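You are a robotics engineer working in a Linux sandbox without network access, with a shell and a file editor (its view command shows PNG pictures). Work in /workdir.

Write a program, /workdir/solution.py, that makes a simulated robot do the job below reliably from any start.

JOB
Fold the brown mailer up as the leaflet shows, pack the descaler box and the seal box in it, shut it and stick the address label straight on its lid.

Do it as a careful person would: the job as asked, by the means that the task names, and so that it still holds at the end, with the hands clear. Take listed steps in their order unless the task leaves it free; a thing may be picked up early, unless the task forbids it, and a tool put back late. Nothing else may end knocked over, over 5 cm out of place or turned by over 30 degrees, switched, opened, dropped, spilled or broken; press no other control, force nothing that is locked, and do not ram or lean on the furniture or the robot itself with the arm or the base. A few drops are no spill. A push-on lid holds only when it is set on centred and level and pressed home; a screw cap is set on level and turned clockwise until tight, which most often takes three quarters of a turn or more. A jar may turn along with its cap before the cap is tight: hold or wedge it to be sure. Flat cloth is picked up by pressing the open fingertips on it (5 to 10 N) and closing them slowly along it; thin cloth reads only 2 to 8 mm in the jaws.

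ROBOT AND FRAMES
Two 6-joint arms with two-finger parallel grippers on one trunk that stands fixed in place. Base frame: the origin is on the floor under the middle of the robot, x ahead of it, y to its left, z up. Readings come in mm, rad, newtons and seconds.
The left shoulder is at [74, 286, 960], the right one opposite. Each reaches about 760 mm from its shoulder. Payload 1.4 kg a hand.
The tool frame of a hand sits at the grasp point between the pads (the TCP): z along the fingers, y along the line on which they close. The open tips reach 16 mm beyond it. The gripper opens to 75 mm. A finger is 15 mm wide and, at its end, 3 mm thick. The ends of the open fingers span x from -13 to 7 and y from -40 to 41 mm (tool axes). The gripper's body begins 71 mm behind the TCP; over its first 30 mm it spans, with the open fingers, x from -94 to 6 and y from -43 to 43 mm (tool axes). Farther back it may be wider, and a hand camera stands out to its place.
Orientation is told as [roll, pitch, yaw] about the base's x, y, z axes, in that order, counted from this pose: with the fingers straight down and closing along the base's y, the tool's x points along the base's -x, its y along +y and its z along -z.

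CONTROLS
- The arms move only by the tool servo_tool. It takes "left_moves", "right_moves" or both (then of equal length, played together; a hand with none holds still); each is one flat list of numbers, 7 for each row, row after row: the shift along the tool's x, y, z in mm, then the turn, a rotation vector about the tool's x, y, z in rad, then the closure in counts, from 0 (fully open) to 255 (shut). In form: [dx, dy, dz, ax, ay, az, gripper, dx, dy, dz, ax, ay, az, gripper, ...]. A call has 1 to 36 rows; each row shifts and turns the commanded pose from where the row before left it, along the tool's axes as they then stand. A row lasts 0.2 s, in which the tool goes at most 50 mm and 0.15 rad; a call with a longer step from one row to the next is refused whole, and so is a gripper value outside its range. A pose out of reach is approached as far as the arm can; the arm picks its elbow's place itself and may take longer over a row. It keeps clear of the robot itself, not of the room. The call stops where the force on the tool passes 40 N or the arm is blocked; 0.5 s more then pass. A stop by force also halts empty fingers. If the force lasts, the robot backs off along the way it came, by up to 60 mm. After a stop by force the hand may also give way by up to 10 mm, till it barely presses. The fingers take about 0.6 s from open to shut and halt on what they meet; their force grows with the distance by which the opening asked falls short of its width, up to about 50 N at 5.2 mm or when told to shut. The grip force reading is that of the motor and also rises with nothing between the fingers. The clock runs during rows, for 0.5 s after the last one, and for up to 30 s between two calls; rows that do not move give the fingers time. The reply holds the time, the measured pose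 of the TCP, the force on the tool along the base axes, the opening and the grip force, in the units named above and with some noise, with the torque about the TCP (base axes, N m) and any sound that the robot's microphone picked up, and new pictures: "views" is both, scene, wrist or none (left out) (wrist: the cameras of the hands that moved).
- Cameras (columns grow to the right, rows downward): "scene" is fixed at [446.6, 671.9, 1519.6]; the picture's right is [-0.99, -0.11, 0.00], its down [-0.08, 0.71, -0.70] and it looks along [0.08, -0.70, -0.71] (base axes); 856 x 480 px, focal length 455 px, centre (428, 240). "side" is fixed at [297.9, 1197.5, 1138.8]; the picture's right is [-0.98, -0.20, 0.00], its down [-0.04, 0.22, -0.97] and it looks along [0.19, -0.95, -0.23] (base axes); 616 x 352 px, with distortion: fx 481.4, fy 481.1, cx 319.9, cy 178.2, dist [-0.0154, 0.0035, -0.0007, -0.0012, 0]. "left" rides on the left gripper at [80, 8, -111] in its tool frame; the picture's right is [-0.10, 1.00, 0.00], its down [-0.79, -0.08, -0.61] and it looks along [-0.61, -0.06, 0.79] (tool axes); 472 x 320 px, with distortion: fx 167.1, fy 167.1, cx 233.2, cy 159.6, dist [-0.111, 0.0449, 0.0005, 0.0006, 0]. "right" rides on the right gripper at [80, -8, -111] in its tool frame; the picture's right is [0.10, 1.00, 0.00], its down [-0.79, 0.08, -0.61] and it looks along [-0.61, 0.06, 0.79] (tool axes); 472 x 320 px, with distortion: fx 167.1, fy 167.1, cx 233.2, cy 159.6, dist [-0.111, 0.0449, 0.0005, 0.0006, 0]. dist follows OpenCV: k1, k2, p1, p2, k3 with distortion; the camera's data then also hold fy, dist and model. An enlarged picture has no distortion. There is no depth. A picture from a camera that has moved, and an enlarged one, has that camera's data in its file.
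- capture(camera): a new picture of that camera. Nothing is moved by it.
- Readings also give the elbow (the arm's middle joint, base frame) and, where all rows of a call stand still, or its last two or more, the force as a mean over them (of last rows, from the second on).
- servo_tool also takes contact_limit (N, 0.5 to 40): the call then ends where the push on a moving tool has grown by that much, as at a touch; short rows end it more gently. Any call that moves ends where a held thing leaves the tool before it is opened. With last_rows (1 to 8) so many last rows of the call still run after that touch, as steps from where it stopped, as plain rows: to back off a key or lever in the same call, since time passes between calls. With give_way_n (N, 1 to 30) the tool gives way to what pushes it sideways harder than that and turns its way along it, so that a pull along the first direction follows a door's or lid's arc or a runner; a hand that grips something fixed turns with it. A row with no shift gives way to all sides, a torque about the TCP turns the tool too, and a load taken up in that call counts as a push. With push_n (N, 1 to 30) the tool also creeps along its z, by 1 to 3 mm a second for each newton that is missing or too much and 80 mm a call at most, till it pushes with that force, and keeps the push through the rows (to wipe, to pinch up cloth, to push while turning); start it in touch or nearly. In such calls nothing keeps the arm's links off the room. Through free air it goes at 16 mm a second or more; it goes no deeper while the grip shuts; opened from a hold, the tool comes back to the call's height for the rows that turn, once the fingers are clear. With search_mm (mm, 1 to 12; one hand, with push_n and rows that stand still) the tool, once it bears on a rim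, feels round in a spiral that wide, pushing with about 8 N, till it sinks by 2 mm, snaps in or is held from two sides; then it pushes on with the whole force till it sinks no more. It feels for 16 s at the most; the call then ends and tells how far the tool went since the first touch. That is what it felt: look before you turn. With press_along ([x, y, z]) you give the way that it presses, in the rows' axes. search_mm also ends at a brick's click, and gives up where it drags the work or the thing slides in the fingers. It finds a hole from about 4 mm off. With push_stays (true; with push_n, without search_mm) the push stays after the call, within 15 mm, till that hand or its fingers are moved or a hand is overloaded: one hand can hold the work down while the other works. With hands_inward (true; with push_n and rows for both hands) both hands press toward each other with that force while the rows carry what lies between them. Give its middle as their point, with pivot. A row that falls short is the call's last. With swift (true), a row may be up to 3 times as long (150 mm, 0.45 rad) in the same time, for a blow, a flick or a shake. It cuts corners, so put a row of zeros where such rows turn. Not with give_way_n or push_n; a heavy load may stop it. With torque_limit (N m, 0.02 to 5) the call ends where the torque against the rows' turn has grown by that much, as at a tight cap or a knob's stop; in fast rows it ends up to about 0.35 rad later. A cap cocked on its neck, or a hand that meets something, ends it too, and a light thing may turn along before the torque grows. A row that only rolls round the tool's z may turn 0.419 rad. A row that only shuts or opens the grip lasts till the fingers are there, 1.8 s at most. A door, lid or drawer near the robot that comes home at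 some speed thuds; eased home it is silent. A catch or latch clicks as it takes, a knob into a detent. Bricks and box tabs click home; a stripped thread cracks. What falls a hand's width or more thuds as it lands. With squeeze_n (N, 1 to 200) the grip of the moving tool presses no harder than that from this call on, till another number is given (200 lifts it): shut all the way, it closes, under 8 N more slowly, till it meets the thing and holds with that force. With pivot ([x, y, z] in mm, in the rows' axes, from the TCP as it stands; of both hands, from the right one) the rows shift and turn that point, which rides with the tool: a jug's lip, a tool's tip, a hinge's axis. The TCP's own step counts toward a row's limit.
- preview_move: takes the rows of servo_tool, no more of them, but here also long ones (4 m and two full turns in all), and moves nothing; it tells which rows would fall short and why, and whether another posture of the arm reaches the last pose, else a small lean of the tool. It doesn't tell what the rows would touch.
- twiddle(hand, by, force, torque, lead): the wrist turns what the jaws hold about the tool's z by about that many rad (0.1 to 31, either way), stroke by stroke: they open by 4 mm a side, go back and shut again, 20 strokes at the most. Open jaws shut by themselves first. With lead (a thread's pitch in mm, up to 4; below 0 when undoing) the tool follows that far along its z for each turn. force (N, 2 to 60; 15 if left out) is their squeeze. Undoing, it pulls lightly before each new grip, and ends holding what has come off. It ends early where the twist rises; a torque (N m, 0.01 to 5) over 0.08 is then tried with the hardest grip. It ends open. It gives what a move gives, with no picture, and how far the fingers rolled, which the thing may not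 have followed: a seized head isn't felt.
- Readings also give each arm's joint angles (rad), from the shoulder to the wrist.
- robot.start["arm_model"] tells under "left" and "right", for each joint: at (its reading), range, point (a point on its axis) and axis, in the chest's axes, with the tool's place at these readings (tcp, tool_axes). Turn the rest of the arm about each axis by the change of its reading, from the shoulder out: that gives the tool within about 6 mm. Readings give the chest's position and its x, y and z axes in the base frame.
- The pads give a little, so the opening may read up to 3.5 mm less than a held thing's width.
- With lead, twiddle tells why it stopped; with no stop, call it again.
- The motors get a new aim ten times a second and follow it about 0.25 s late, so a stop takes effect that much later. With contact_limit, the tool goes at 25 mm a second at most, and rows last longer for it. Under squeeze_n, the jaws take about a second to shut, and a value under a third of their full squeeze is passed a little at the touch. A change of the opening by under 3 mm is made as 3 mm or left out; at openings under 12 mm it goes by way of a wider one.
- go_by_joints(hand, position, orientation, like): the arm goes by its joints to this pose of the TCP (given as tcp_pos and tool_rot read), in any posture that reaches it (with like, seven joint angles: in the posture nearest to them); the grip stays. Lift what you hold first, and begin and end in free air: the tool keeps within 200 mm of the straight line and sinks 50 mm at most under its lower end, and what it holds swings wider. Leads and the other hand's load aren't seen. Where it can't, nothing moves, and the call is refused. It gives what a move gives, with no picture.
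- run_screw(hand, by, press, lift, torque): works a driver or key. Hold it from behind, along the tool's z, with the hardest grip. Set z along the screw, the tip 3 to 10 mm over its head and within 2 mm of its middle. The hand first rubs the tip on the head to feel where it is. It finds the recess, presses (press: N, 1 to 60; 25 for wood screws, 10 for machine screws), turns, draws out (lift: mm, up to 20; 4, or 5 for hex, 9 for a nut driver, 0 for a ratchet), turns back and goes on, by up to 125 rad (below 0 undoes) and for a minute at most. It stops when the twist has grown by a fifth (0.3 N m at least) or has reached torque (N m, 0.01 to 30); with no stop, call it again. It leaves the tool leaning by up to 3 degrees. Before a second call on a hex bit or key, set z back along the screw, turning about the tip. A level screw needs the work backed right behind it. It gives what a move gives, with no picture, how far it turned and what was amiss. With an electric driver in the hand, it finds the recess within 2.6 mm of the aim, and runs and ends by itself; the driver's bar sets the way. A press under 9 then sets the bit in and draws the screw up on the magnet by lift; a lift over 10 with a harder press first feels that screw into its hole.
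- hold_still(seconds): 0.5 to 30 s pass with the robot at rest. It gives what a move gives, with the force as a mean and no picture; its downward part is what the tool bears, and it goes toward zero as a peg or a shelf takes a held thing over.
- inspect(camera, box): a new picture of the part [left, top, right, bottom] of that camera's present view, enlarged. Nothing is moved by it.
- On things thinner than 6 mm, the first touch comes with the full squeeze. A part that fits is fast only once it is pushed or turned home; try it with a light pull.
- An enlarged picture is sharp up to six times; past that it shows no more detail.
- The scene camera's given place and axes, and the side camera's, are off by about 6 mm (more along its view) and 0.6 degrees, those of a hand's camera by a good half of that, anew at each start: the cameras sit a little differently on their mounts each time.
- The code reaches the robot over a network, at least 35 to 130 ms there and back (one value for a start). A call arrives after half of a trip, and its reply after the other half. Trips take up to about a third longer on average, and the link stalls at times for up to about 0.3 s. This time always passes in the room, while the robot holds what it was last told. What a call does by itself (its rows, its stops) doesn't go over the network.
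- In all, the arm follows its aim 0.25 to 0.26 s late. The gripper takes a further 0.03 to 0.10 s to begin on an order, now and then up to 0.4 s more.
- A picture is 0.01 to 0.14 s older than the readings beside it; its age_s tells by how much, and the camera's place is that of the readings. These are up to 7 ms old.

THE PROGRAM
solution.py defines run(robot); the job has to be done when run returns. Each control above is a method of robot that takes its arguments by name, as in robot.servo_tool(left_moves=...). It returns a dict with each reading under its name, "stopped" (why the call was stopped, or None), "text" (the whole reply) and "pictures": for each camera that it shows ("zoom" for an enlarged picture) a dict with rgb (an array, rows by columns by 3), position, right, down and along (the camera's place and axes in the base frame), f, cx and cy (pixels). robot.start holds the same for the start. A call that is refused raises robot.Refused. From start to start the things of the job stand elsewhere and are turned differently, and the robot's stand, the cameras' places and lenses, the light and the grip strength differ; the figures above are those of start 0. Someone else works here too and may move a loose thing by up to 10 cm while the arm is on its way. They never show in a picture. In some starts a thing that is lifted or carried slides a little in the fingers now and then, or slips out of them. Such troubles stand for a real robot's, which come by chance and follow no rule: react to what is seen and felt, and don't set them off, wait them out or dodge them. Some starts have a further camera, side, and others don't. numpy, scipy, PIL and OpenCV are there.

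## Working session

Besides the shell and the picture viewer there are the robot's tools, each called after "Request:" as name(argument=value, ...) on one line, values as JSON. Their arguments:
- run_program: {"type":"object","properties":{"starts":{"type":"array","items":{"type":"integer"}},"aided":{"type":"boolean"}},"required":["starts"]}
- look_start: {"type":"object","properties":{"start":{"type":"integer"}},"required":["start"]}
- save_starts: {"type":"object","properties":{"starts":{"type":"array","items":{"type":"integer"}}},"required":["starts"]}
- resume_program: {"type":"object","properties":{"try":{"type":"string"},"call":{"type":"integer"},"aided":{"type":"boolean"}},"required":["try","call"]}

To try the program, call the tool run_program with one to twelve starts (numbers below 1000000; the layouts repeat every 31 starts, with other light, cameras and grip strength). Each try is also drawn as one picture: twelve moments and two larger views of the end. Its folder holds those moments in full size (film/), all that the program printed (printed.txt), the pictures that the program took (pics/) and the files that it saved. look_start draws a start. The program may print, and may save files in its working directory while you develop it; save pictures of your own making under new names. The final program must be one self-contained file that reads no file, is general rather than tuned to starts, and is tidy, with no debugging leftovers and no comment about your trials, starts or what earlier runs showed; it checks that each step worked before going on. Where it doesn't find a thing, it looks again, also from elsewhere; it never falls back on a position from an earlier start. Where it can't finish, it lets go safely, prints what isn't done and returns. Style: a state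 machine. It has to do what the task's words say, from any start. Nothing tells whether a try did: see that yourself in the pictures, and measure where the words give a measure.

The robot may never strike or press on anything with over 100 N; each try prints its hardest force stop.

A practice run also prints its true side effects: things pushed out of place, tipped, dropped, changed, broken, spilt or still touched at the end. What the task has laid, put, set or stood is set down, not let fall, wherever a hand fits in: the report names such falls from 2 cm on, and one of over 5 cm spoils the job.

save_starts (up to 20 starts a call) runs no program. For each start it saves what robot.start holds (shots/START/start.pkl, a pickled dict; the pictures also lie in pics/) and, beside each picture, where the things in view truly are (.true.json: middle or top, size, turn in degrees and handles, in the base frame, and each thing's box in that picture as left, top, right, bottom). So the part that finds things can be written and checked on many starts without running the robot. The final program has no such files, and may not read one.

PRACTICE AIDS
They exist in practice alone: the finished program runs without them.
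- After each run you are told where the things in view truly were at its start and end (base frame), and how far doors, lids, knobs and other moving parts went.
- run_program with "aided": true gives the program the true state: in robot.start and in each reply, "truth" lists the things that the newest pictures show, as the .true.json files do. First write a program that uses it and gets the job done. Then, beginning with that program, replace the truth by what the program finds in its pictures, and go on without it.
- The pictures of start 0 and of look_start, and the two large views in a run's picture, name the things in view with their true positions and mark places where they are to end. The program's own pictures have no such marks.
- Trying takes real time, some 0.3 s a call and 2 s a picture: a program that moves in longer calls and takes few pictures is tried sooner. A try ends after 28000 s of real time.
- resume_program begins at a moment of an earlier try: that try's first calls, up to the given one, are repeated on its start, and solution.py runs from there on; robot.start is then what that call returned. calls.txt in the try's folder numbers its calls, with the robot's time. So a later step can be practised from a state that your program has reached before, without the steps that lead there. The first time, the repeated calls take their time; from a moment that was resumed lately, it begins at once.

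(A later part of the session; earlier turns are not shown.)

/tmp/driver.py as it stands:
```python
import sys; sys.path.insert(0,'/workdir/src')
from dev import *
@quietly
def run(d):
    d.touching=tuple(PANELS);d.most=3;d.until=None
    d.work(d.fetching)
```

Request:
run_program(starts=[11,14])

```text
start 11: the program ran to its end; ended at 1358 s after 881 calls; force stops 0; side effects: none; picture: runs/102_start11/film.png
truly, at the start (base frame, mm): brown mailer middle [422.0, 200.0, 741.0], turned -93.0 degrees; descaler box middle [342.0, -287.0, 762.0], turned -59.0 degrees; brown mailer inside top [426.0, 199.0, 743.0], turned -93.0 degrees; seal box middle [416.0, -243.0, 761.0], turned -59.0 degrees; address label middle [500.0, -193.0, 827.0], turned -59.0 degrees; brown mailer right front ear middle [324.0, 83.0, 741.0], turned to -0.0 degrees (shut 90.0, open 0.0); brown mailer front wall middle [329.0, 205.0, 741.0], turned to 0.0 degrees (shut 90.0, open 0.0); brown mailer right outer wall middle [415.0, 70.0, 741.0], turned to 0.0 degrees (shut 90.0, open 0.0); brown mailer right wall top middle [413.0, 35.0, 741.0], turned to 0.0 degrees (shut 90.0, open 0.0); brown mailer right inner wall middle [411.0, 1.0, 741.0], turned to 0.0 degrees (shut 90.0, open 0.0); brown mailer left front ear middle [337.0, 327.0, 741.0], turned to -0.0 degrees (shut 90.0, open 0.0); brown mailer right back ear middle [507.0, 72.0, 741.0], turned to 0.0 degrees (shut 90.0, open 0.0); brown mailer back wall middle [515.0, 194.0, 741.0], turned to -0.0 degrees (shut 90.0, open 0.0); brown mailer left outer wall middle [429.0, 329.0, 741.0], turned to 0.0 degrees (shut 90.0, open 0.0); brown mailer left wall top middle [431.0, 364.0, 741.0], turned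 to 0.0 degrees (shut 90.0, open 0.0); brown mailer left back ear middle [520.0, 317.0, 741.0], turned to 0.0 degrees (shut 90.0, open 0.0)
truly, at the end (base frame, mm): brown mailer middle [372.0, 189.0, 741.0], turned -88.0 degrees; descaler box middle [368.0, 220.0, 753.0], turned 3.0 degrees; brown mailer inside top [376.0, 189.0, 743.0], turned -88.0 degrees; seal box middle [374.0, 156.0, 752.0], turned 3.0 degrees; address label middle [377.0, 179.0, 804.0], turned 92.0 degrees; service pack board middle [441.0, -228.0, 746.0], turned -59.0 degrees
truly, parts that move: brown mailer right front ear turns from 90 (shut) to 0 (open) degrees: -0 at the start, -3.4 to 153.1 on the way, 89.5 at the end; brown mailer front wall turns from 90 (shut) to 0 (open) degrees: 0 at the start, -0.7 to 136.6 on the way, 89.3 at the end; brown mailer right outer wall turns from 90 (shut) to 0 (open) degrees: 0 at the start, -0.3 to 90.4 on the way, 89.6 at the end; brown mailer right wall top turns from 90 (shut) to 0 (open) degrees: 0 at the start, 0 to 84.3 on the way, 81.3 at the end; brown mailer right inner wall turns from 90 (shut) to 0 (open) degrees: 0 at the start, 0 to 112.8 on the way, 98 at the end; brown mailer left front ear turns from 90 (shut) to 0 (open) degrees: -0 at the start, -3.4 to 148.4 on the way, 89.5 at the end; brown mailer right back ear turns from 90 (shut) to 0 (open) degrees: 0 at the start, -77.3 to 153.4 on the way, 89.6 at the end; brown mailer back wall turns from 90 (shut) to 0 (open) degrees: -0 at the start, -0 to 162.5 on the way, 91.1 at the end
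Trouble in raising front: the front wall was not lifted

start 14: the program ran to its end; ended at 1556 s after 1000 calls; force stops 0; side effects: none; picture: runs/102_start14/film.png
truly, at the start (base frame, mm): brown mailer middle [419.0, 181.0, 741.0], turned -73.0 degrees; descaler box middle [482.0, -337.0, 762.0], turned -52.0 degrees; brown mailer inside top [423.0, 182.0, 743.0], turned -73.0 degrees; seal box middle [549.0, -285.0, 761.0], turned -52.0 degrees; address label middle [626.0, -225.0, 827.0], turned -52.0 degrees; brown mailer right front ear middle [367.0, 37.0, 741.0], turned to -0.0 degrees (shut 90.0, open 0.0); brown mailer front wall middle [330.0, 154.0, 741.0], turned to 0.0 degrees (shut 90.0, open 0.0); brown mailer right outer wall middle [457.0, 56.0, 741.0], turned to 0.0 degrees (shut 90.0, open 0.0); brown mailer right wall top middle [467.0, 23.0, 741.0], turned to 0.0 degrees (shut 90.0, open 0.0); brown mailer right inner wall middle [477.0, -10.0, 741.0], turned to 0.0 degrees (shut 90.0, open 0.0); brown mailer left front ear middle [296.0, 272.0, 741.0], turned to -0.0 degrees (shut 90.0, open 0.0); brown mailer right back ear middle [542.0, 90.0, 741.0], turned to 0.0 degrees (shut 90.0, open 0.0); brown mailer left outer wall middle [381.0, 305.0, 741.0], turned to 0.0 degrees (shut 90.0, open 0.0); brown mailer back wall middle [508.0, 208.0, 741.0], turned to -0.0 degrees (shut 90.0, open 0.0); brown mailer left wall top middle [371.0, 339.0, 741.0], turned to 0.0 degrees (shut 90.0, open 0.0); brown mailer left inner wall middle [361.0, 372.0, 741.0], turned to 0.0 degrees (shut 90.0, open 0.0)
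truly, at the end (base frame, mm): brown mailer middle [334.0, 304.0, 741.0], turned -71.0 degrees; descaler box middle [324.0, 329.0, 753.0], turned 20.0 degrees; brown mailer inside top [338.0, 306.0, 743.0], turned -71.0 degrees; seal box middle [341.0, 262.0, 752.0], turned 19.0 degrees; address label middle [626.0, -225.0, 827.0], turned -52.0 degrees; brown mailer left lid wing middle [303.0, 385.0, 816.0], turned to 91.9 degrees (shut 90.0, open 0.0); brown mailer left wall top middle [304.0, 395.0, 805.0], turned to 81.9 degrees (shut 90.0, open 0.0); brown mailer left front ear middle [272.0, 384.0, 771.0], turned to 89.6 degrees (shut 90.0, open 0.0); brown mailer tuck flap middle [270.0, 283.0, 879.0], turned to 6.8 degrees (shut 90.0, open 0.0); brown mailer left outer wall middle [303.0, 398.0, 773.0], turned to 89.6 degrees (shut 90.0, open 0.0); brown mailer left inner wall middle [305.0, 391.0, 774.0], turned to 97.4 degrees (shut 90.0, open 0.0); brown mailer left back ear middle [336.0, 405.0, 771.0], turned to 89.6 degrees (shut 90.0, open 0.0); brown mailer lid middle [343.0, 307.0, 836.0], turned to 57.5 degrees (shut 90.0, open 0.0); brown mailer front wall middle [276.0, 285.0, 773.0], turned to 90.6 degrees (shut 90.0, open 0.0); brown mailer back wall middle [392.0, 324.0, 773.0], turned to 91.1 degrees (shut 90.0, open 0.0); brown mailer right lid wing middle [358.0, 221.0, 816.0], turned to 91.3 degrees (shut 90.0, open 0.0)
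truly, parts that move: brown mailer right front ear turns from 90 (shut) to 0 (open) degrees: -0 at the start, -4 to 152.5 on the way, 89.5 at the end; brown mailer front wall turns from 90 (shut) to 0 (open) degrees: 0 at the start, 0 to 136.8 on the way, 90.6 at the end; brown mailer right outer wall turns from 90 (shut) to 0 (open) degrees: 0 at the start, 0 to 90.4 on the way, 89.6 at the end; brown mailer right wall top turns from 90 (shut) to 0 (open) degrees: 0 at the start, 0 to 99.8 on the way, 83.5 at the end; brown mailer right inner wall turns from 90 (shut) to 0 (open) degrees: 0 at the start, 0 to 110.5 on the way, 95.8 at the end; brown mailer left front ear turns from 90 (shut) to 0 (open) degrees: -0 at the start, -4 to 150.9 on the way, 89.6 at the end; brown mailer right back ear turns from 90 (shut) to 0 (open) degrees: 0 at the start, -78.8 to 0 on the way, -71.1 at the end; brown mailer left outer wall turns from 90 (shut) to 0 (open) degrees: 0 at the start, 0 to 90.4 on the way, 89.6 at the end
Trouble in shutting: the right hand cannot reach [436. 255. 746.]
Trouble in shutting: the right hand cannot reach [436. 255. 746.]
Trouble in shutting: the right hand cannot reach [436. 255. 746.]
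Trouble in shutting: the right hand cannot reach [436. 249. 765.]
Not done: shutting, and the steps after it
```

View /workdir/runs/102_start14/film.png

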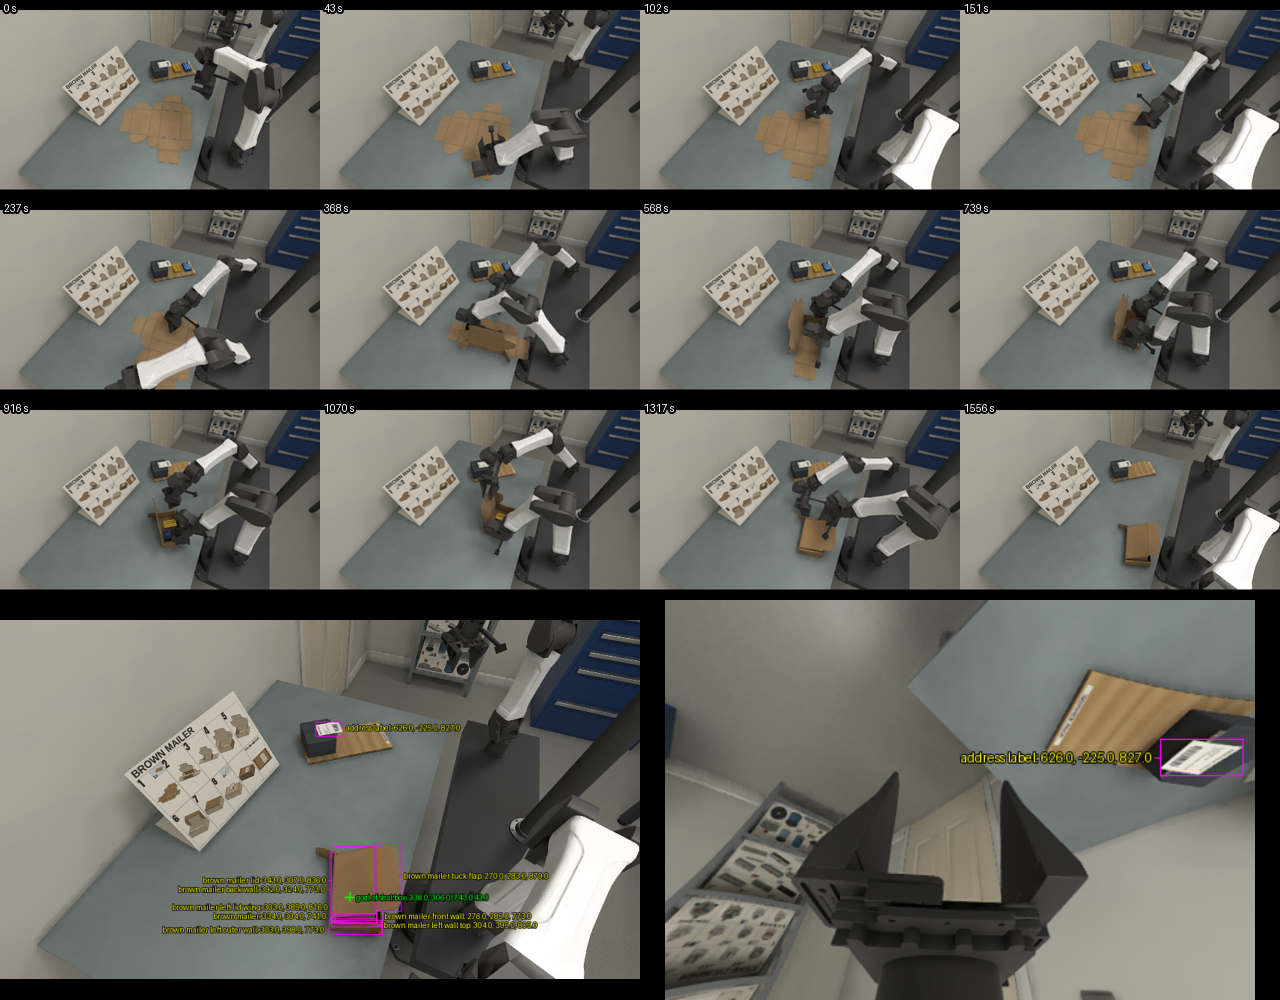

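```bash
cd /workdir; ls runs/102_start14 runs/102_start14/pics | head -120 | tr '\n' ' '; cp solution.py old/solution_102.py
```

```text
runs/102_start14: calls.txt film film.png pics printed.txt solution.py  runs/102_start14/pics: 000_left.json 000_left.png 000_right.json 000_right.png 000_scene.json 000_scene.png 000_side.json 000_side.png 004_scene.json 004_scene.png 021_scene.json 021_scene.png 022_zoom.json 022_zoom.png 025_left.json 025_left.png 029_left.json 029_left.png 033_left.json 033_left.png 036_left.json 036_left.png 040_left.json 040_left.png 044_left.json 044_left.png 047_left.json 047_left.png 051_left.json 051_left.png 055_left.json 055_left.png 058_left.json 058_left.png 062_left.json 062_left.png 068_right.json 068_right.png 072_right.json 072_right.png 075_right.json 075_right.png 079_right.json 079_right.png 082_right.json 082_right.png 086_right.json 086_right.png 089_right.json 089_right.png 093_right.json 093_right.png 096_right.json 096_right.png 100_right.json 100_right.png 1013_zoom.json 1013_zoom.png 1014_zoom.json 1014_zoom.png 1021_zoom.json 1021_zoom.png 1024_left.json 1024_left.png 1025_zoom.json 1025_zoom.png 1026_left.json 1026_left.png 1027_zoom.json 1027_zoom.png 1028_left.json 1028_left.png 1035_zoom.json 1035_zoom.png 1038_left.json 1038_left.png 1039_zoom.json 1039_zoom.png 103_right.json 103_right.png 1040_left.json 1040_left.png 1041_zoom.json 1041_zoom.png 1042_left.json 1042_left.png 1049_zoom.json 1049_zoom.png 1052_left.json 1052_left.png 1053_zoom.json 1053_zoom.png 1054_left.json 1054_left.png 1055_zoom.json 1055_zoom.png 1056_left.json 1056_left.png 106_zoom.json 106_zoom.png 126_zoom.json 126_zoom.png 127_left.json 127_left.png 128_right.json 128_right.png 150_zoom.json 150_zoom.png 151_left.json 151_left.png 152_right.json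 
```

```bash
cd /workdir && cat mont.py; ls runs/102_start14/pics/*zoom.png | sed 's/.*\///;s/_zoom.png//' | sort -n | tr '\n' ' '; head -3 runs/102_start14/calls.txt | cut -c1-200; ls runs/102_start14/film | tr '\n' ' '
```

```text
import sys,glob,cv2,numpy as np,os
# usage: mont.py [run|-] cols scale pattern... ; makes pics/m.png
def last(): return sorted(glob.glob('/workdir/runs/*'))[-1]
run=last() if sys.argv[1]=='-' else glob.glob('/workdir/runs/%s*'%sys.argv[1])[0]
cols=int(sys.argv[2]);sc=float(sys.argv[3]);fs=[]
for p in sys.argv[4:]: fs+=sorted(glob.glob(os.path.join(run,p)))
ims=[]
for f in fs:
    im=cv2.imread(f);im=cv2.resize(im,None,fx=sc,fy=sc,interpolation=cv2.INTER_AREA);cv2.putText(im,os.path.basename(f)[:-4],(3,14),0,.5,(0,255,255),1);ims.append(im)
H=max(i.shape[0] for i in ims);W=max(i.shape[1] for i in ims)
o=np.zeros((H*((len(ims)+cols-1)//cols),W*cols,3),np.uint8)
for k,im in enumerate(ims): o[k//cols*H:k//cols*H+im.shape[0],k%cols*W:k%cols*W+im.shape[1]]=im
cv2.imwrite('/workdir/pics/m.png',o);print(run,len(ims),o.shape)
022 106 126 150 165 183 224 240 264 280 295 332 366 421 443 474 478 494 522 572 594 626 653 667 690 724 746 782 788 807 817 827 863 864 892 893 921 922 952 953 983 984 1013 1014 1021 1025 1027 1035 1039 1041 1049 1053 1055 1 4.8 s servo_tool
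2 6.7 s servo_tool
3 6.8 s capture
00_0s.png 01_43s.png 02_102s.png 03_151s.png 04_237s.png 05_368s.png 06_568s.png 07_739s.png 08_916s.png 09_1070s.png 10_1317s.png 11_1556s.png 
```

```bash
cd /workdir && python3 mont.py 102_start14 4 0.45 pics/{264,280,295,332,366,421,724,746,782,807,827,863}_zoom.png
```

```text
/workdir/runs/102_start14 12 (648, 1540, 3)
```

View /workdir/pics/m.png

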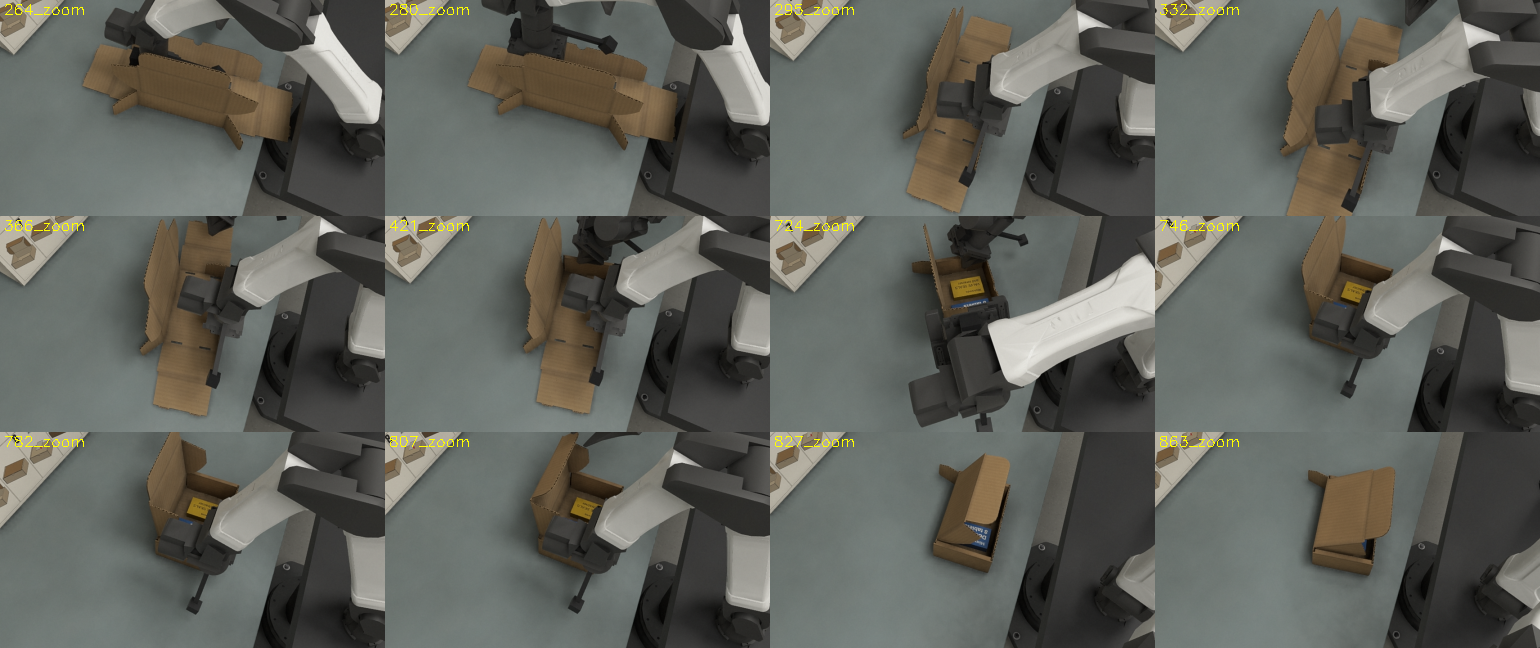

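```bash
cd /workdir && ls runs/102_start14/pics/{29,33,36,42}*png | sed 's/.*\///' | tr '\n' ' '; python3 mont.py 102_start14 3 1.0 pics/29[6-7]_*.png pics/33[3-4]_*.png pics/36[78]_*.png
```

```text
295_zoom.png 296_left.png 332_zoom.png 333_left.png 334_right.png 366_zoom.png 367_left.png 368_right.png 421_zoom.png 422_left.png 423_right.png /workdir/runs/102_start14 5 (640, 1416, 3)
```

View /workdir/pics/m.png

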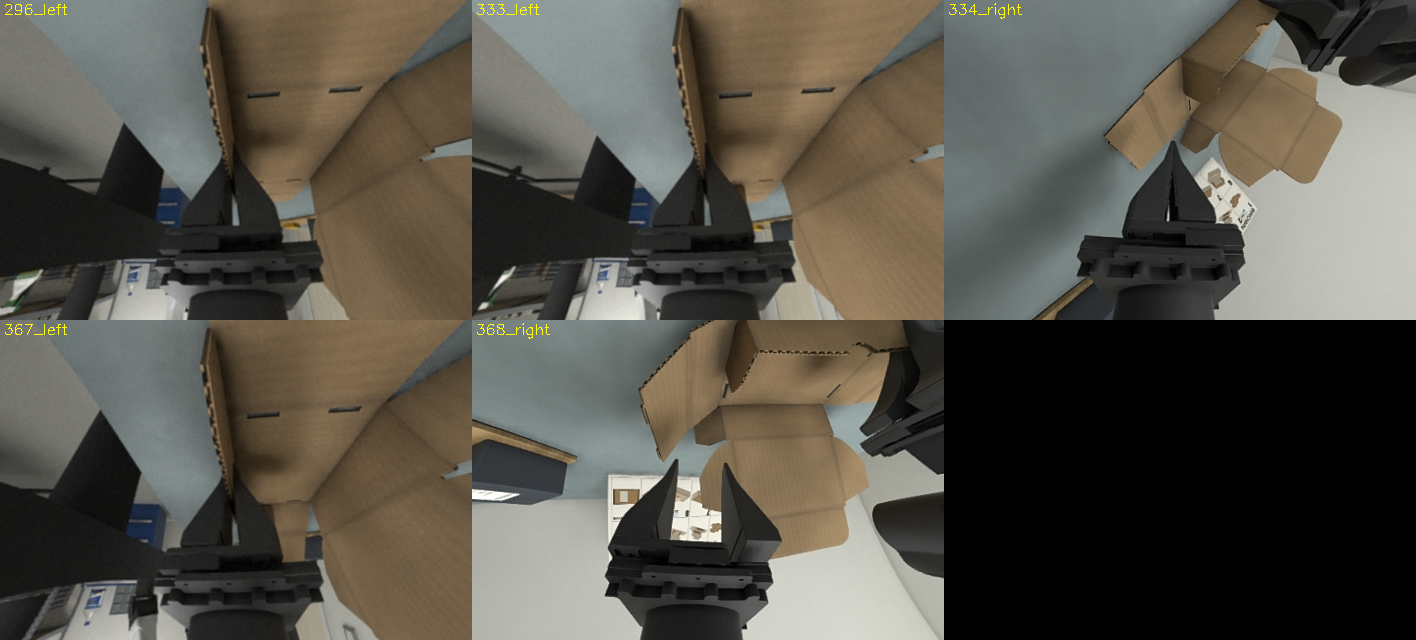

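```bash
cd /workdir && sed "s/d.until=None/d.until='rolling_right_side'/" /tmp/driver.py > solution.py
```

```text
(no output)
```

Request:
run_program(starts=[14], aided=true)

```text
start 14: the program ran to its end; ended at 525 s after 352 calls; force stops 0; side effects: sp box front is still touched; picture: runs/103_start14/film.png
truly, at the start (base frame, mm): brown mailer middle [419.0, 181.0, 741.0], turned -73.0 degrees; descaler box middle [482.0, -337.0, 762.0], turned -52.0 degrees; brown mailer inside top [423.0, 182.0, 743.0], turned -73.0 degrees; seal box middle [549.0, -285.0, 761.0], turned -52.0 degrees; address label middle [626.0, -225.0, 827.0], turned -52.0 degrees; brown mailer right front ear middle [367.0, 37.0, 741.0], turned to -0.0 degrees (shut 90.0, open 0.0); brown mailer front wall middle [330.0, 154.0, 741.0], turned to 0.0 degrees (shut 90.0, open 0.0); brown mailer right outer wall middle [457.0, 56.0, 741.0], turned to 0.0 degrees (shut 90.0, open 0.0); brown mailer right wall top middle [467.0, 23.0, 741.0], turned to 0.0 degrees (shut 90.0, open 0.0); brown mailer right inner wall middle [477.0, -10.0, 741.0], turned to 0.0 degrees (shut 90.0, open 0.0); brown mailer left front ear middle [296.0, 272.0, 741.0], turned to -0.0 degrees (shut 90.0, open 0.0); brown mailer right back ear middle [542.0, 90.0, 741.0], turned to 0.0 degrees (shut 90.0, open 0.0); brown mailer left outer wall middle [381.0, 305.0, 741.0], turned to 0.0 degrees (shut 90.0, open 0.0); brown mailer back wall middle [508.0, 208.0, 741.0], turned to -0.0 degrees (shut 90.0, open 0.0); brown mailer left wall top middle [371.0, 339.0, 741.0], turned to 0.0 degrees (shut 90.0, open 0.0); brown mailer left inner wall middle [361.0, 372.0, 741.0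], turned to 0.0 degrees (shut 90.0, open 0.0)
truly, at the end (base frame, mm): brown mailer middle [392.0, 252.0, 742.0], turned -77.0 degrees; descaler box middle [482.0, -337.0, 762.0], turned -52.0 degrees; brown mailer inside top [396.0, 253.0, 743.0], turned -77.0 degrees; seal box middle [549.0, -285.0, 761.0], turned -52.0 degrees; address label middle [626.0, -225.0, 827.0], turned -52.0 degrees; brown mailer left front ear middle [303.0, 357.0, 772.0], turned to -0.9 degrees (shut 90.0, open 0.0); brown mailer front wall middle [331.0, 238.0, 773.0], turned to 88.6 degrees (shut 90.0, open 0.0); brown mailer right inner wall middle [427.0, 100.0, 821.0], turned to 1.2 degrees (shut 90.0, open 0.0); brown mailer left outer wall middle [362.0, 378.0, 742.0], turned to 0.7 degrees (shut 90.0, open 0.0); brown mailer right lid wing middle [497.0, 163.0, 863.0], turned to 0.0 degrees (shut 90.0, open 0.0); brown mailer right wall top middle [424.0, 110.0, 788.0], turned to 27.3 degrees (shut 90.0, open 0.0); brown mailer left wall top middle [355.0, 412.0, 742.0], turned to 0.9 degrees (shut 90.0, open 0.0); brown mailer right outer wall middle [419.0, 133.0, 763.0], turned to 43.4 degrees (shut 90.0, open 0.0); brown mailer right front ear middle [380.0, 149.0, 772.0], turned to 84.8 degrees (shut 90.0, open 0.0); brown mailer back wall middle [455.0, 266.0, 773.0], turned to 83.9 degrees (shut 90.0, open 0.0); brown mailer right back ear middle [499.0, 159.0, 769.0], turned to -45.1 degrees (shut 90.0, open 0.0)
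truly, parts that move: brown mailer right front ear turns from 90 (shut) to 0 (open) degrees: -0 at the start, -2.4 to 152.3 on the way, 84.8 at the end; brown mailer front wall turns from 90 (shut) to 0 (open) degrees: 0 at the start, 0 to 135.9 on the way, 88.6 at the end; brown mailer right outer wall turns from 90 (shut) to 0 (open) degrees: 0 at the start, 0 to 89.7 on the way, 43.4 at the end; brown mailer right wall top turns from 90 (shut) to 0 (open) degrees: 0 at the start, 0 to 55.2 on the way, 27.3 at the end; brown mailer right inner wall turns from 90 (shut) to 0 (open) degrees: 0 at the start, -7.9 to 14.8 on the way, 1.2 at the end; brown mailer left front ear turns from 90 (shut) to 0 (open) degrees: -0 at the start, -2.4 to 0.8 on the way, -0.9 at the end; brown mailer right back ear turns from 90 (shut) to 0 (open) degrees: 0 at the start, -78.8 to 0 on the way, -45.1 at the end; brown mailer left outer wall turns from 90 (shut) to 0 (open) degrees: 0 at the start, 0 to 4.2 on the way, 0.7 at the end
reached
rolling_right_side
```

```bash
cd /workdir && cat lg.py; awk '/MARK raising_front/{f=1} f' runs/103_start14/log.txt | cut -c1-230 | grep -v checkpoint | tail -62
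```

```text
"""python3 lg.py RUN FROM TO [keep-regex] : part of a try's log, short"""
import sys,re,glob
f=glob.glob('/workdir/runs/%s*/log.txt'%sys.argv[1])[0];a,b=int(sys.argv[2]),int(sys.argv[3]);keep=re.compile(sys.argv[4] if len(sys.argv)>4 else '.')
n=0
for l in open(f):
    m=re.match(r'#(\d+)',l);n=int(m[1]) if m else n
    if a<=n<=b and not l.startswith('checkpoint') and "extra {'stops so far': " not in l:
        print(' '.join(w for w in l.split() if not re.match(r'^[A-Za-z]+[=?]-?\d+$',w) or (keep.match(w) and '?' not in w))[:210])
#224 lift 87 92 6.3 |r e-4,-3,-4 F1,6,-1 o22 | 401,287,741 y9 B=95 F=87 lbe=-44 LT?1 LID=-7 rbe=-44 TF?1
#225 lift 92 97 6.5 |r e1,-3,-2 F1,5,-1 o18 | 401,287,741 y9 B=95 F=92 lbe=-44 LT?1 LID=-7 rbe=-44 TF?1
#229   seen q0.66 [406.6 287.8] 8.4 front=50~2 | 401,287,741 y9 B=95 F=48 lbe=-44 LT?1 LID=-7 rbe=-44 TF?1
#232 again |r e-1,-2,0 F0,1,-0 o3 | 401,287,741 y9 B=95 F=48 lbe=-44 LT?1 LID=-7 rbe=-44 TF?1
#233 push 70 |r e-2,-2,-6 F0,2,0 o16 | 401,287,741 y9 B=95 F=63 lbe=-44 LT?1 LID=-7 rbe=-44 TF?1
#234 push 90 |r e-4,0,-5 F1,4,-0 o24 | 401,287,741 y9 B=95 F=89 lbe=-44 LT?1 LID=-7 rbe=-44 TF?1
#235 push 110 |r e-3,2,-5 F0,4,-1 o19 | 401,287,741 y9 B=95 F=113 lbe=-44 LT?1 LID=-7 rbe=-44 TF?1
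#236 push 128 |r e-4,-4,-3 F1,5,-3 o17 | 401,287,741 y9 B=95 F=126 lbe?-44 LT?1 LID=-7 rbe=-44 TF?1
#237 push 138 |r e-4,-4,-2 F1,6,-6 o29 | 401,287,741 y9 B=95 F=135 lbe=-44 lfe=-2 LT?1 LID=-7 rbe=-44 rfe=-2 TF?1
#243   seen q0.76 [407.  288.1] 8.4 front=73~1 back=93~1 lid=-2~2 | 401,287,741 y9 B=95 F=70 lbe=-44 lfe=-1 LT?1 LID=-7 rbe=-44 rfe=-1 TF=1
#243 MARK raising_front t382 | 401,287,741 y9 B=95 F=70 lbe=-44 lfe=-1 LT?1 LID=-7 rbe=-44 rfe=-1 TF=1
#244 MARK folding_right_ears t389 | 401,287,741 y9 B=95 F=70 lbe=-44 lfe?-1 LT?1 LID=-7 rbe=-44 rfe=-1 TF=1
#257 set down |l e-3,-2,-1 F-0,-0,-15 o24 g2.2 | 376,287,742 y-86 B=94 F=90 lbe=-44 lfe=-1 LID=-7 rbe?-44 rfe=-1 TF?1
#259   seen q0.79 [382.3 287.6] -86.0 back=93~1 lid=-5~1 rbe=-35~16 rfe=1~1 | 376,287,742 y-86 B=94 F=90 lbe=-44 lfe=-1 LID=-7 rbe?-44 rfe=-1 TF?1
#264 ready |r e3,5,4 F-2,-0,-2 o12 | 376,287,742 y-86 B=90 F=90 lbe=-44 lfe=-1 LID?-7 rbe=-56 rfe?-1 TF?1
#265 ear -7 |r e-1,-11,-11 F-0,0,-0 o2 | 376,287,742 y-86 B=86 F=90 lbe?-44 lfe=-1 LID?-7 rbe=-45 rfe=-1 TF?1
#266 ear 36 |r e0,-4,-3 F-1,1,-1 o3 | 376,287,742 y-86 B=86 F=90 lbe?-44 lfe=-1 LID?-7 rbe=-45 rfe=-1 TF?1
#267 ear 79 |r e-3,1,6 F-1,0,-1 o2 | 376,287,742 y-86 B=86 F=90 lbe?-44 lfe=-1 LID?-7 rbe=-45 rfe=-1 TF?1
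#268 ear 121 |r e3,8,10 F-5,3,-3 o4 | 376,287,742 y-86 B=86 F=90 lbe?-44 lfe=-1 LID?-7 rbe=-45 rfe=-1 TF?1
#269 ear 150 |r e3,7,5 F-3,2,-1 o3 | 376,287,742 y-86 B=86 F=90 lbe?-44 lfe=-1 LID=-7 rbe=-45 rfe=-1 TF?1
#271 most |r e-1,-1,-0 F1,-1,1 o8 | 376,287,742 y-86 B=86 F=90 lbe?-44 lfe=-1 LID=-7 rbe=-45 rfe=-1 TF?1
#277 ready |r e2,1,-1 F-2,1,-2 o3 | 376,287,742 y-86 B=86 F=90 lbe=-44 lfe=-1 LID?-7 rbe?-45 rfe=-1 TF?1
#278 ear 24 |r e-3,-0,1 F-1,1,-1 o7 | 376,287,742 y-86 B=86 F=90 lbe=-44 lfe=-1 LID?-7 rbe=-45 rfe=28 TF?1
#279 ear 59 |r e1,3,2 F-4,2,-2 o4 | 376,287,742 y-86 B=86 F=90 lbe?-44 lfe=-1 LID?-7 rbe=-45 rfe=58 TF?1
#280 ear 93 |r e-2,0,1 F-4,2,-2 o5 | 376,287,742 y-86 B=86 F=90 lbe?-44 lfe=-1 LID?-7 rbe=-45 rfe=94 TF?1
#281 ear 127 |r e-0,-3,-3 F-0,-1,0 o6 | 376,287,742 y-86 B=86 F=90 lbe?-44 lfe=-1 LID?-7 rbe=-45 rfe=128 TF?1
#282 ear 150 |r e0,-3,-2 F-0,-1,0 o7 | 376,287,742 y-86 B=86 F=90 lbe?-44 lfe=-1 LID?-7 rbe=-45 rfe=152 TF?1
#284 most |r e-1,-2,0 F1,-1,0 o4 | 376,287,742 y-86 B=86 F=90 lbe?-44 lfe=-1 LID?-7 rbe=-45 rfe=151 TF?1
#286 MARK raising_right_side t449 | 376,287,742 y-86 B=86 F=90 lbe?-44 lfe=-1 LID?-7 rbe=-45 rfe=83 TF?1
#290 set down |l e0,-0,-1 F0,0,-17 o26 g2.2 | 397,332,742 y-86 B=86 F=90 lbe=-44 lfe=-1 LID?-7 rbe?-45 rfe=83 TF?1
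#293   seen q0.75 [402.6 332.2] -86.1 back=86~1 lid=-5~1 rbe=-26~3 rfe=81~90 | 397,332,742 y-86 B=86 F=90 lbe=-44 lfe=-1 LID?-7 rbe?-45 rfe=83 TF?1
#293 MARK folding_right_ears t454 | 397,332,742 y-86 B=86 F=90 lbe=-44 lfe=-1 LID?-7 rbe?-45 rfe=83 TF?1
#296 set down |l e0,-1,-1 F0,-0,-14 o21 g2.2 | 378,285,742 y-86 B=86 F=90 lbe=-44 lfe=-1 LID?-7 rbe?-45 rfe=83 TF?1
#299   seen q0.74 [383.8 285.4] -85.9 back=86~1 lid=-5~1 rbe=-22~1 rfe=83~16 | 378,285,742 y-86 B=86 F=90 lbe=-44 lfe=-1 LID?-7 rbe?-45 rfe=83 TF?1
#305 ready |r e2,-1,-4 F-1,0,-1 o5 | 378,285,742 y-86 B=86 F=90 lbe?-44 lfe=-1 LID?-7 rbe=-48 rfe=83 TF?1
#306 ear 4 |r e-0,-12,-12 F0,0,0 o2 | 378,285,742 y-86 B=86 F=90 lbe?-44 lfe=-1 LID?-7 rbe=-45 rfe=83 TF?1
#307 ear 44 |r e-2,-5,-4 F-0,0,0 o3 | 378,285,742 y-86 B=86 F=90 lbe?-44 lfe=-1 LID?-7 rbe=-45 rfe=83 TF?1
#308 ear 84 |r e0,4,3 F-0,1,-0 o3 | 378,285,742 y-86 B=86 F=90 lbe?-44 lfe=-1 LID?-7 rbe=-45 rfe=83 TF?1
#309 ear 123 |r e2,6,8 F-2,1,-1 o1 | 378,285,742 y-86 B=86 F=90 lbe?-44 lfe=-1 LID=-7 rbe=-45 rfe=83 TF?1
#310 ear 150 |r e3,9,11 F-4,3,-2 o9 | 378,284,742 y-86 B=86 F=90 lbe?-44 lfe=-1 LID=-7 rbe=-45 rfe=87 TF?1
#312 most |r e-2,9,14 F-2,-0,-3 o43 | 378,284,742 y-86 B=86 F=90 lbe?-44 lfe=-1 LID=-7 rbe=-45 rfe=92 TF?1
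#314 MARK raising_right_side t480 | 377,284,742 y-87 B=86 F=90 lbe?-44 lfe=-1 LID?-7 rbe=-45 rfe=64 TF?1
#320 set down |l e-1,-0,-1 F0,-0,-16 o25 g2.2 | 396,335,742 y-86 B=87 F=90 lbe=-44 lfe=-1 LID?-7 rbe?-45 rfe=64 TF?1
#323   seen q0.75 [401.7 336.4] -85.8 back=87~0 lid=-6~1 rbe=157~1 rfe=83~90 | 396,335,742 y-86 B=87 F=90 lbe=-44 lfe=-1 LID?-7 rbe?-45 rfe=64 TF?1
#326 beside |r e0,1,0 F-1,1,-2 o6 |l e1,-1,-3 F1,0,1 o3 g2.2 | 394,333,748 y-86 t5 B=87 F=86 lbe=-44 lfe=-1 LID?-7 rbe=-45 rfe=64 TF?1
#328 on edge |r e1,2,-8 F-2,-1,2 o20 |l e-1,-2,-3 F1,0,1 o4 g2.2 | 394,335,748 y-86 t5 B=87 F=86 lbe=-44 lfe=-1 LID?-7 rbe=-45 rfe=64 RI=1 RO=3 RT=1 TF?1
#330 scooped 30 |r e-4,2,-5 F-1,-0,1 o19 |l e-4,-3,-1 F1,0,-17 o24 g2.2 | 393,339,741 y-86 B=87 F=90 lbe?-44 lfe=-1 LID?-7 rbe=-45 rfe=64 RI=11 RO=5 RT=12 TF?1
#331 scooped 45 |r e2,-1,-8 F-1,-1,3 o21 |l e-5,-3,-1 F1,0,-17 o24 g2.2 | 393,339,741 y-86 B=87 F=90 lbe?-44 lfe=-1 LID?-7 rbe=-45 rfe=65 RI=13 RO=5 RT=18 TF?1
#332 scooped 60 |r e0,-2,-3 F-1,-1,2 o18 |l e-4,-3,-1 F1,0,-17 o24 g2.2 | 393,339,741 y-86 B=87 F=90 lbe?-44 lfe=-1 LID?-7 rbe=-45 rfe=65 RI=14 RO=6 RT=35 TF?1
#333 scooped 68 |r e2,-3,-1 F-2,0,0 o18 |l e-4,-3,-1 F1,0,-17 o24 g2.2 | 393,339,741 y-86 B=87 F=90 lbe?-44 lfe=-1 LID?-7 rbe=-45 rfe=65 RI=14 RO=6 RT=42 TF?1
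#336 round |r e3,0,-2 F-2,1,-1 o7 | 393,339,741 y-85 B=87 F=90 lbe?-44 lfe=-1 LID?-7 rbe=-45 rfe=65 RI=9 RT=39 TF?1
#337 gripped |r e-1,1,2 F-2,1,-1 o3 g2.2 | 393,339,742 y-85 B=87 F=90 lbe?-44 lfe=-1 LID?-7 rbe=-45 rfe=65 RI=13 RO=4 RT=43 TF?1
#338 pulled |r e10,3,-15 F-1,-2,5 o37 g2.2 |l e-3,-2,0 F1,-0,-18 o25 g2.8 | 395,337,744 y-85 t1 B=87 F=88 lbe?-44 lfe=-1 LO=1 LID?-7 rbe=-45 rfe=66 RI=12 RO=11 RT=50 TF?1
#342 set down |l e1,2,2 F-0,-1,-18 o36 g2.5 | 389,242,747 y-78 t3 B=87 F=87 lbe?-44 lfe=-1 LO=2 LID?-7 rbe=-45 rfe=68 RI=8 RO=14 RT=50 TF?1
#342 carried |r e14,4,-5 F-3,0,2 o30 g2.2 |l e1,2,2 F-0,-1,-18 o36 g2.5 | 389,242,747 y-78 t3 B=87 F=87 lbe?-44 lfe=-1 LO=2 LID?-7 rbe=-45 rfe=68 RI=8 RO=14 RT=50 TF?1
#343 outer 55 |r e21,2,-18 F-4,-2,5 o46 g2.2 |l e1,2,2 F-0,-1,-18 o36 g3.1 | 390,242,747 y-78 t3 B=87 F=86 lbe?-44 lfe=-1 LO=2 LID?-7 rbe=-45 rfe=69 RI=8 RO=17 RT=55 TF?1
#344 outer 75 |r e-11,-1,8 F-4,-0,0 o24 g2.2 |l e-3,5,-0 F0,-1,-16 o36 g2.2 | 391,247,745 y-78 t2 B=87 F=90 lbe?-44 LO=1 LID?-7 rbe=-48 rfe=89 RI=-6 RO=80 RT=11 TF?1
#345 outer 88 |r e3,-1,4 F-4,-0,0 o30 g2.2 |l e-3,5,-0 F0,-1,-16 o36 g2.2 | 392,248,743 y-78 t1 B?87 F=88 lbe?-44 LO=1 LID=-7 rbe=-56 rfe=89 RI=-7 RO=85 RT=10 TF?1
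#346 outer 96 |r e6,-1,4 F-5,1,-0 o34 g2.2 |l e-3,6,-0 F1,-1,-16 o36 g2.2 | 392,250,743 y-77 t1 B?87 F=88 lbe?-44 LID=-7 rbe=-65 rfe=89 RI=-7 RO=89 RT=10 TF?1
#352   seen q0.76 [397.5 252.3] -77.1 ro=44~1 rr=19~2 back=83~0 | 392,252,742 y-77 B=83 F=88 lbe?-44 LID?-7 rbe=-45 rfe=84 RI=1 RO=43 RT=27 TF?1
#352 MARK raising_right_side t524 | 392,252,742 y-77 B=83 F=88 lbe?-44 LID?-7 rbe=-45 rfe=84 RI=1 RO=43 RT=27 TF?1
#352 MARK rolling_right_side t524 | 392,252,742 y-77 B=83 F=88 lbe?-44 LID?-7 rbe=-45 rfe=84 RI=1 RO=43 RT=27 TF?1
```

```bash
cd /workdir && ls runs/103_start14/ov_0{259,293,299,323}*; python3 mont.py 103_start14 2 0.8 ov_0293_v2.png ov_0299_v2.png ov_0323_v2.png ov_0293_v0.png
```

```text
runs/103_start14/ov_0259_v0.png
runs/103_start14/ov_0259_v1.png
runs/103_start14/ov_0293_v0.png
runs/103_start14/ov_0293_v1.png
runs/103_start14/ov_0293_v2.png
runs/103_start14/ov_0299_v0.png
runs/103_start14/ov_0299_v1.png
runs/103_start14/ov_0299_v2.png
runs/103_start14/ov_0323_v0.png
runs/103_start14/ov_0323_v1.png
runs/103_start14/ov_0323_v2.png
/workdir/runs/103_start14 4 (1024, 1510, 3)
```

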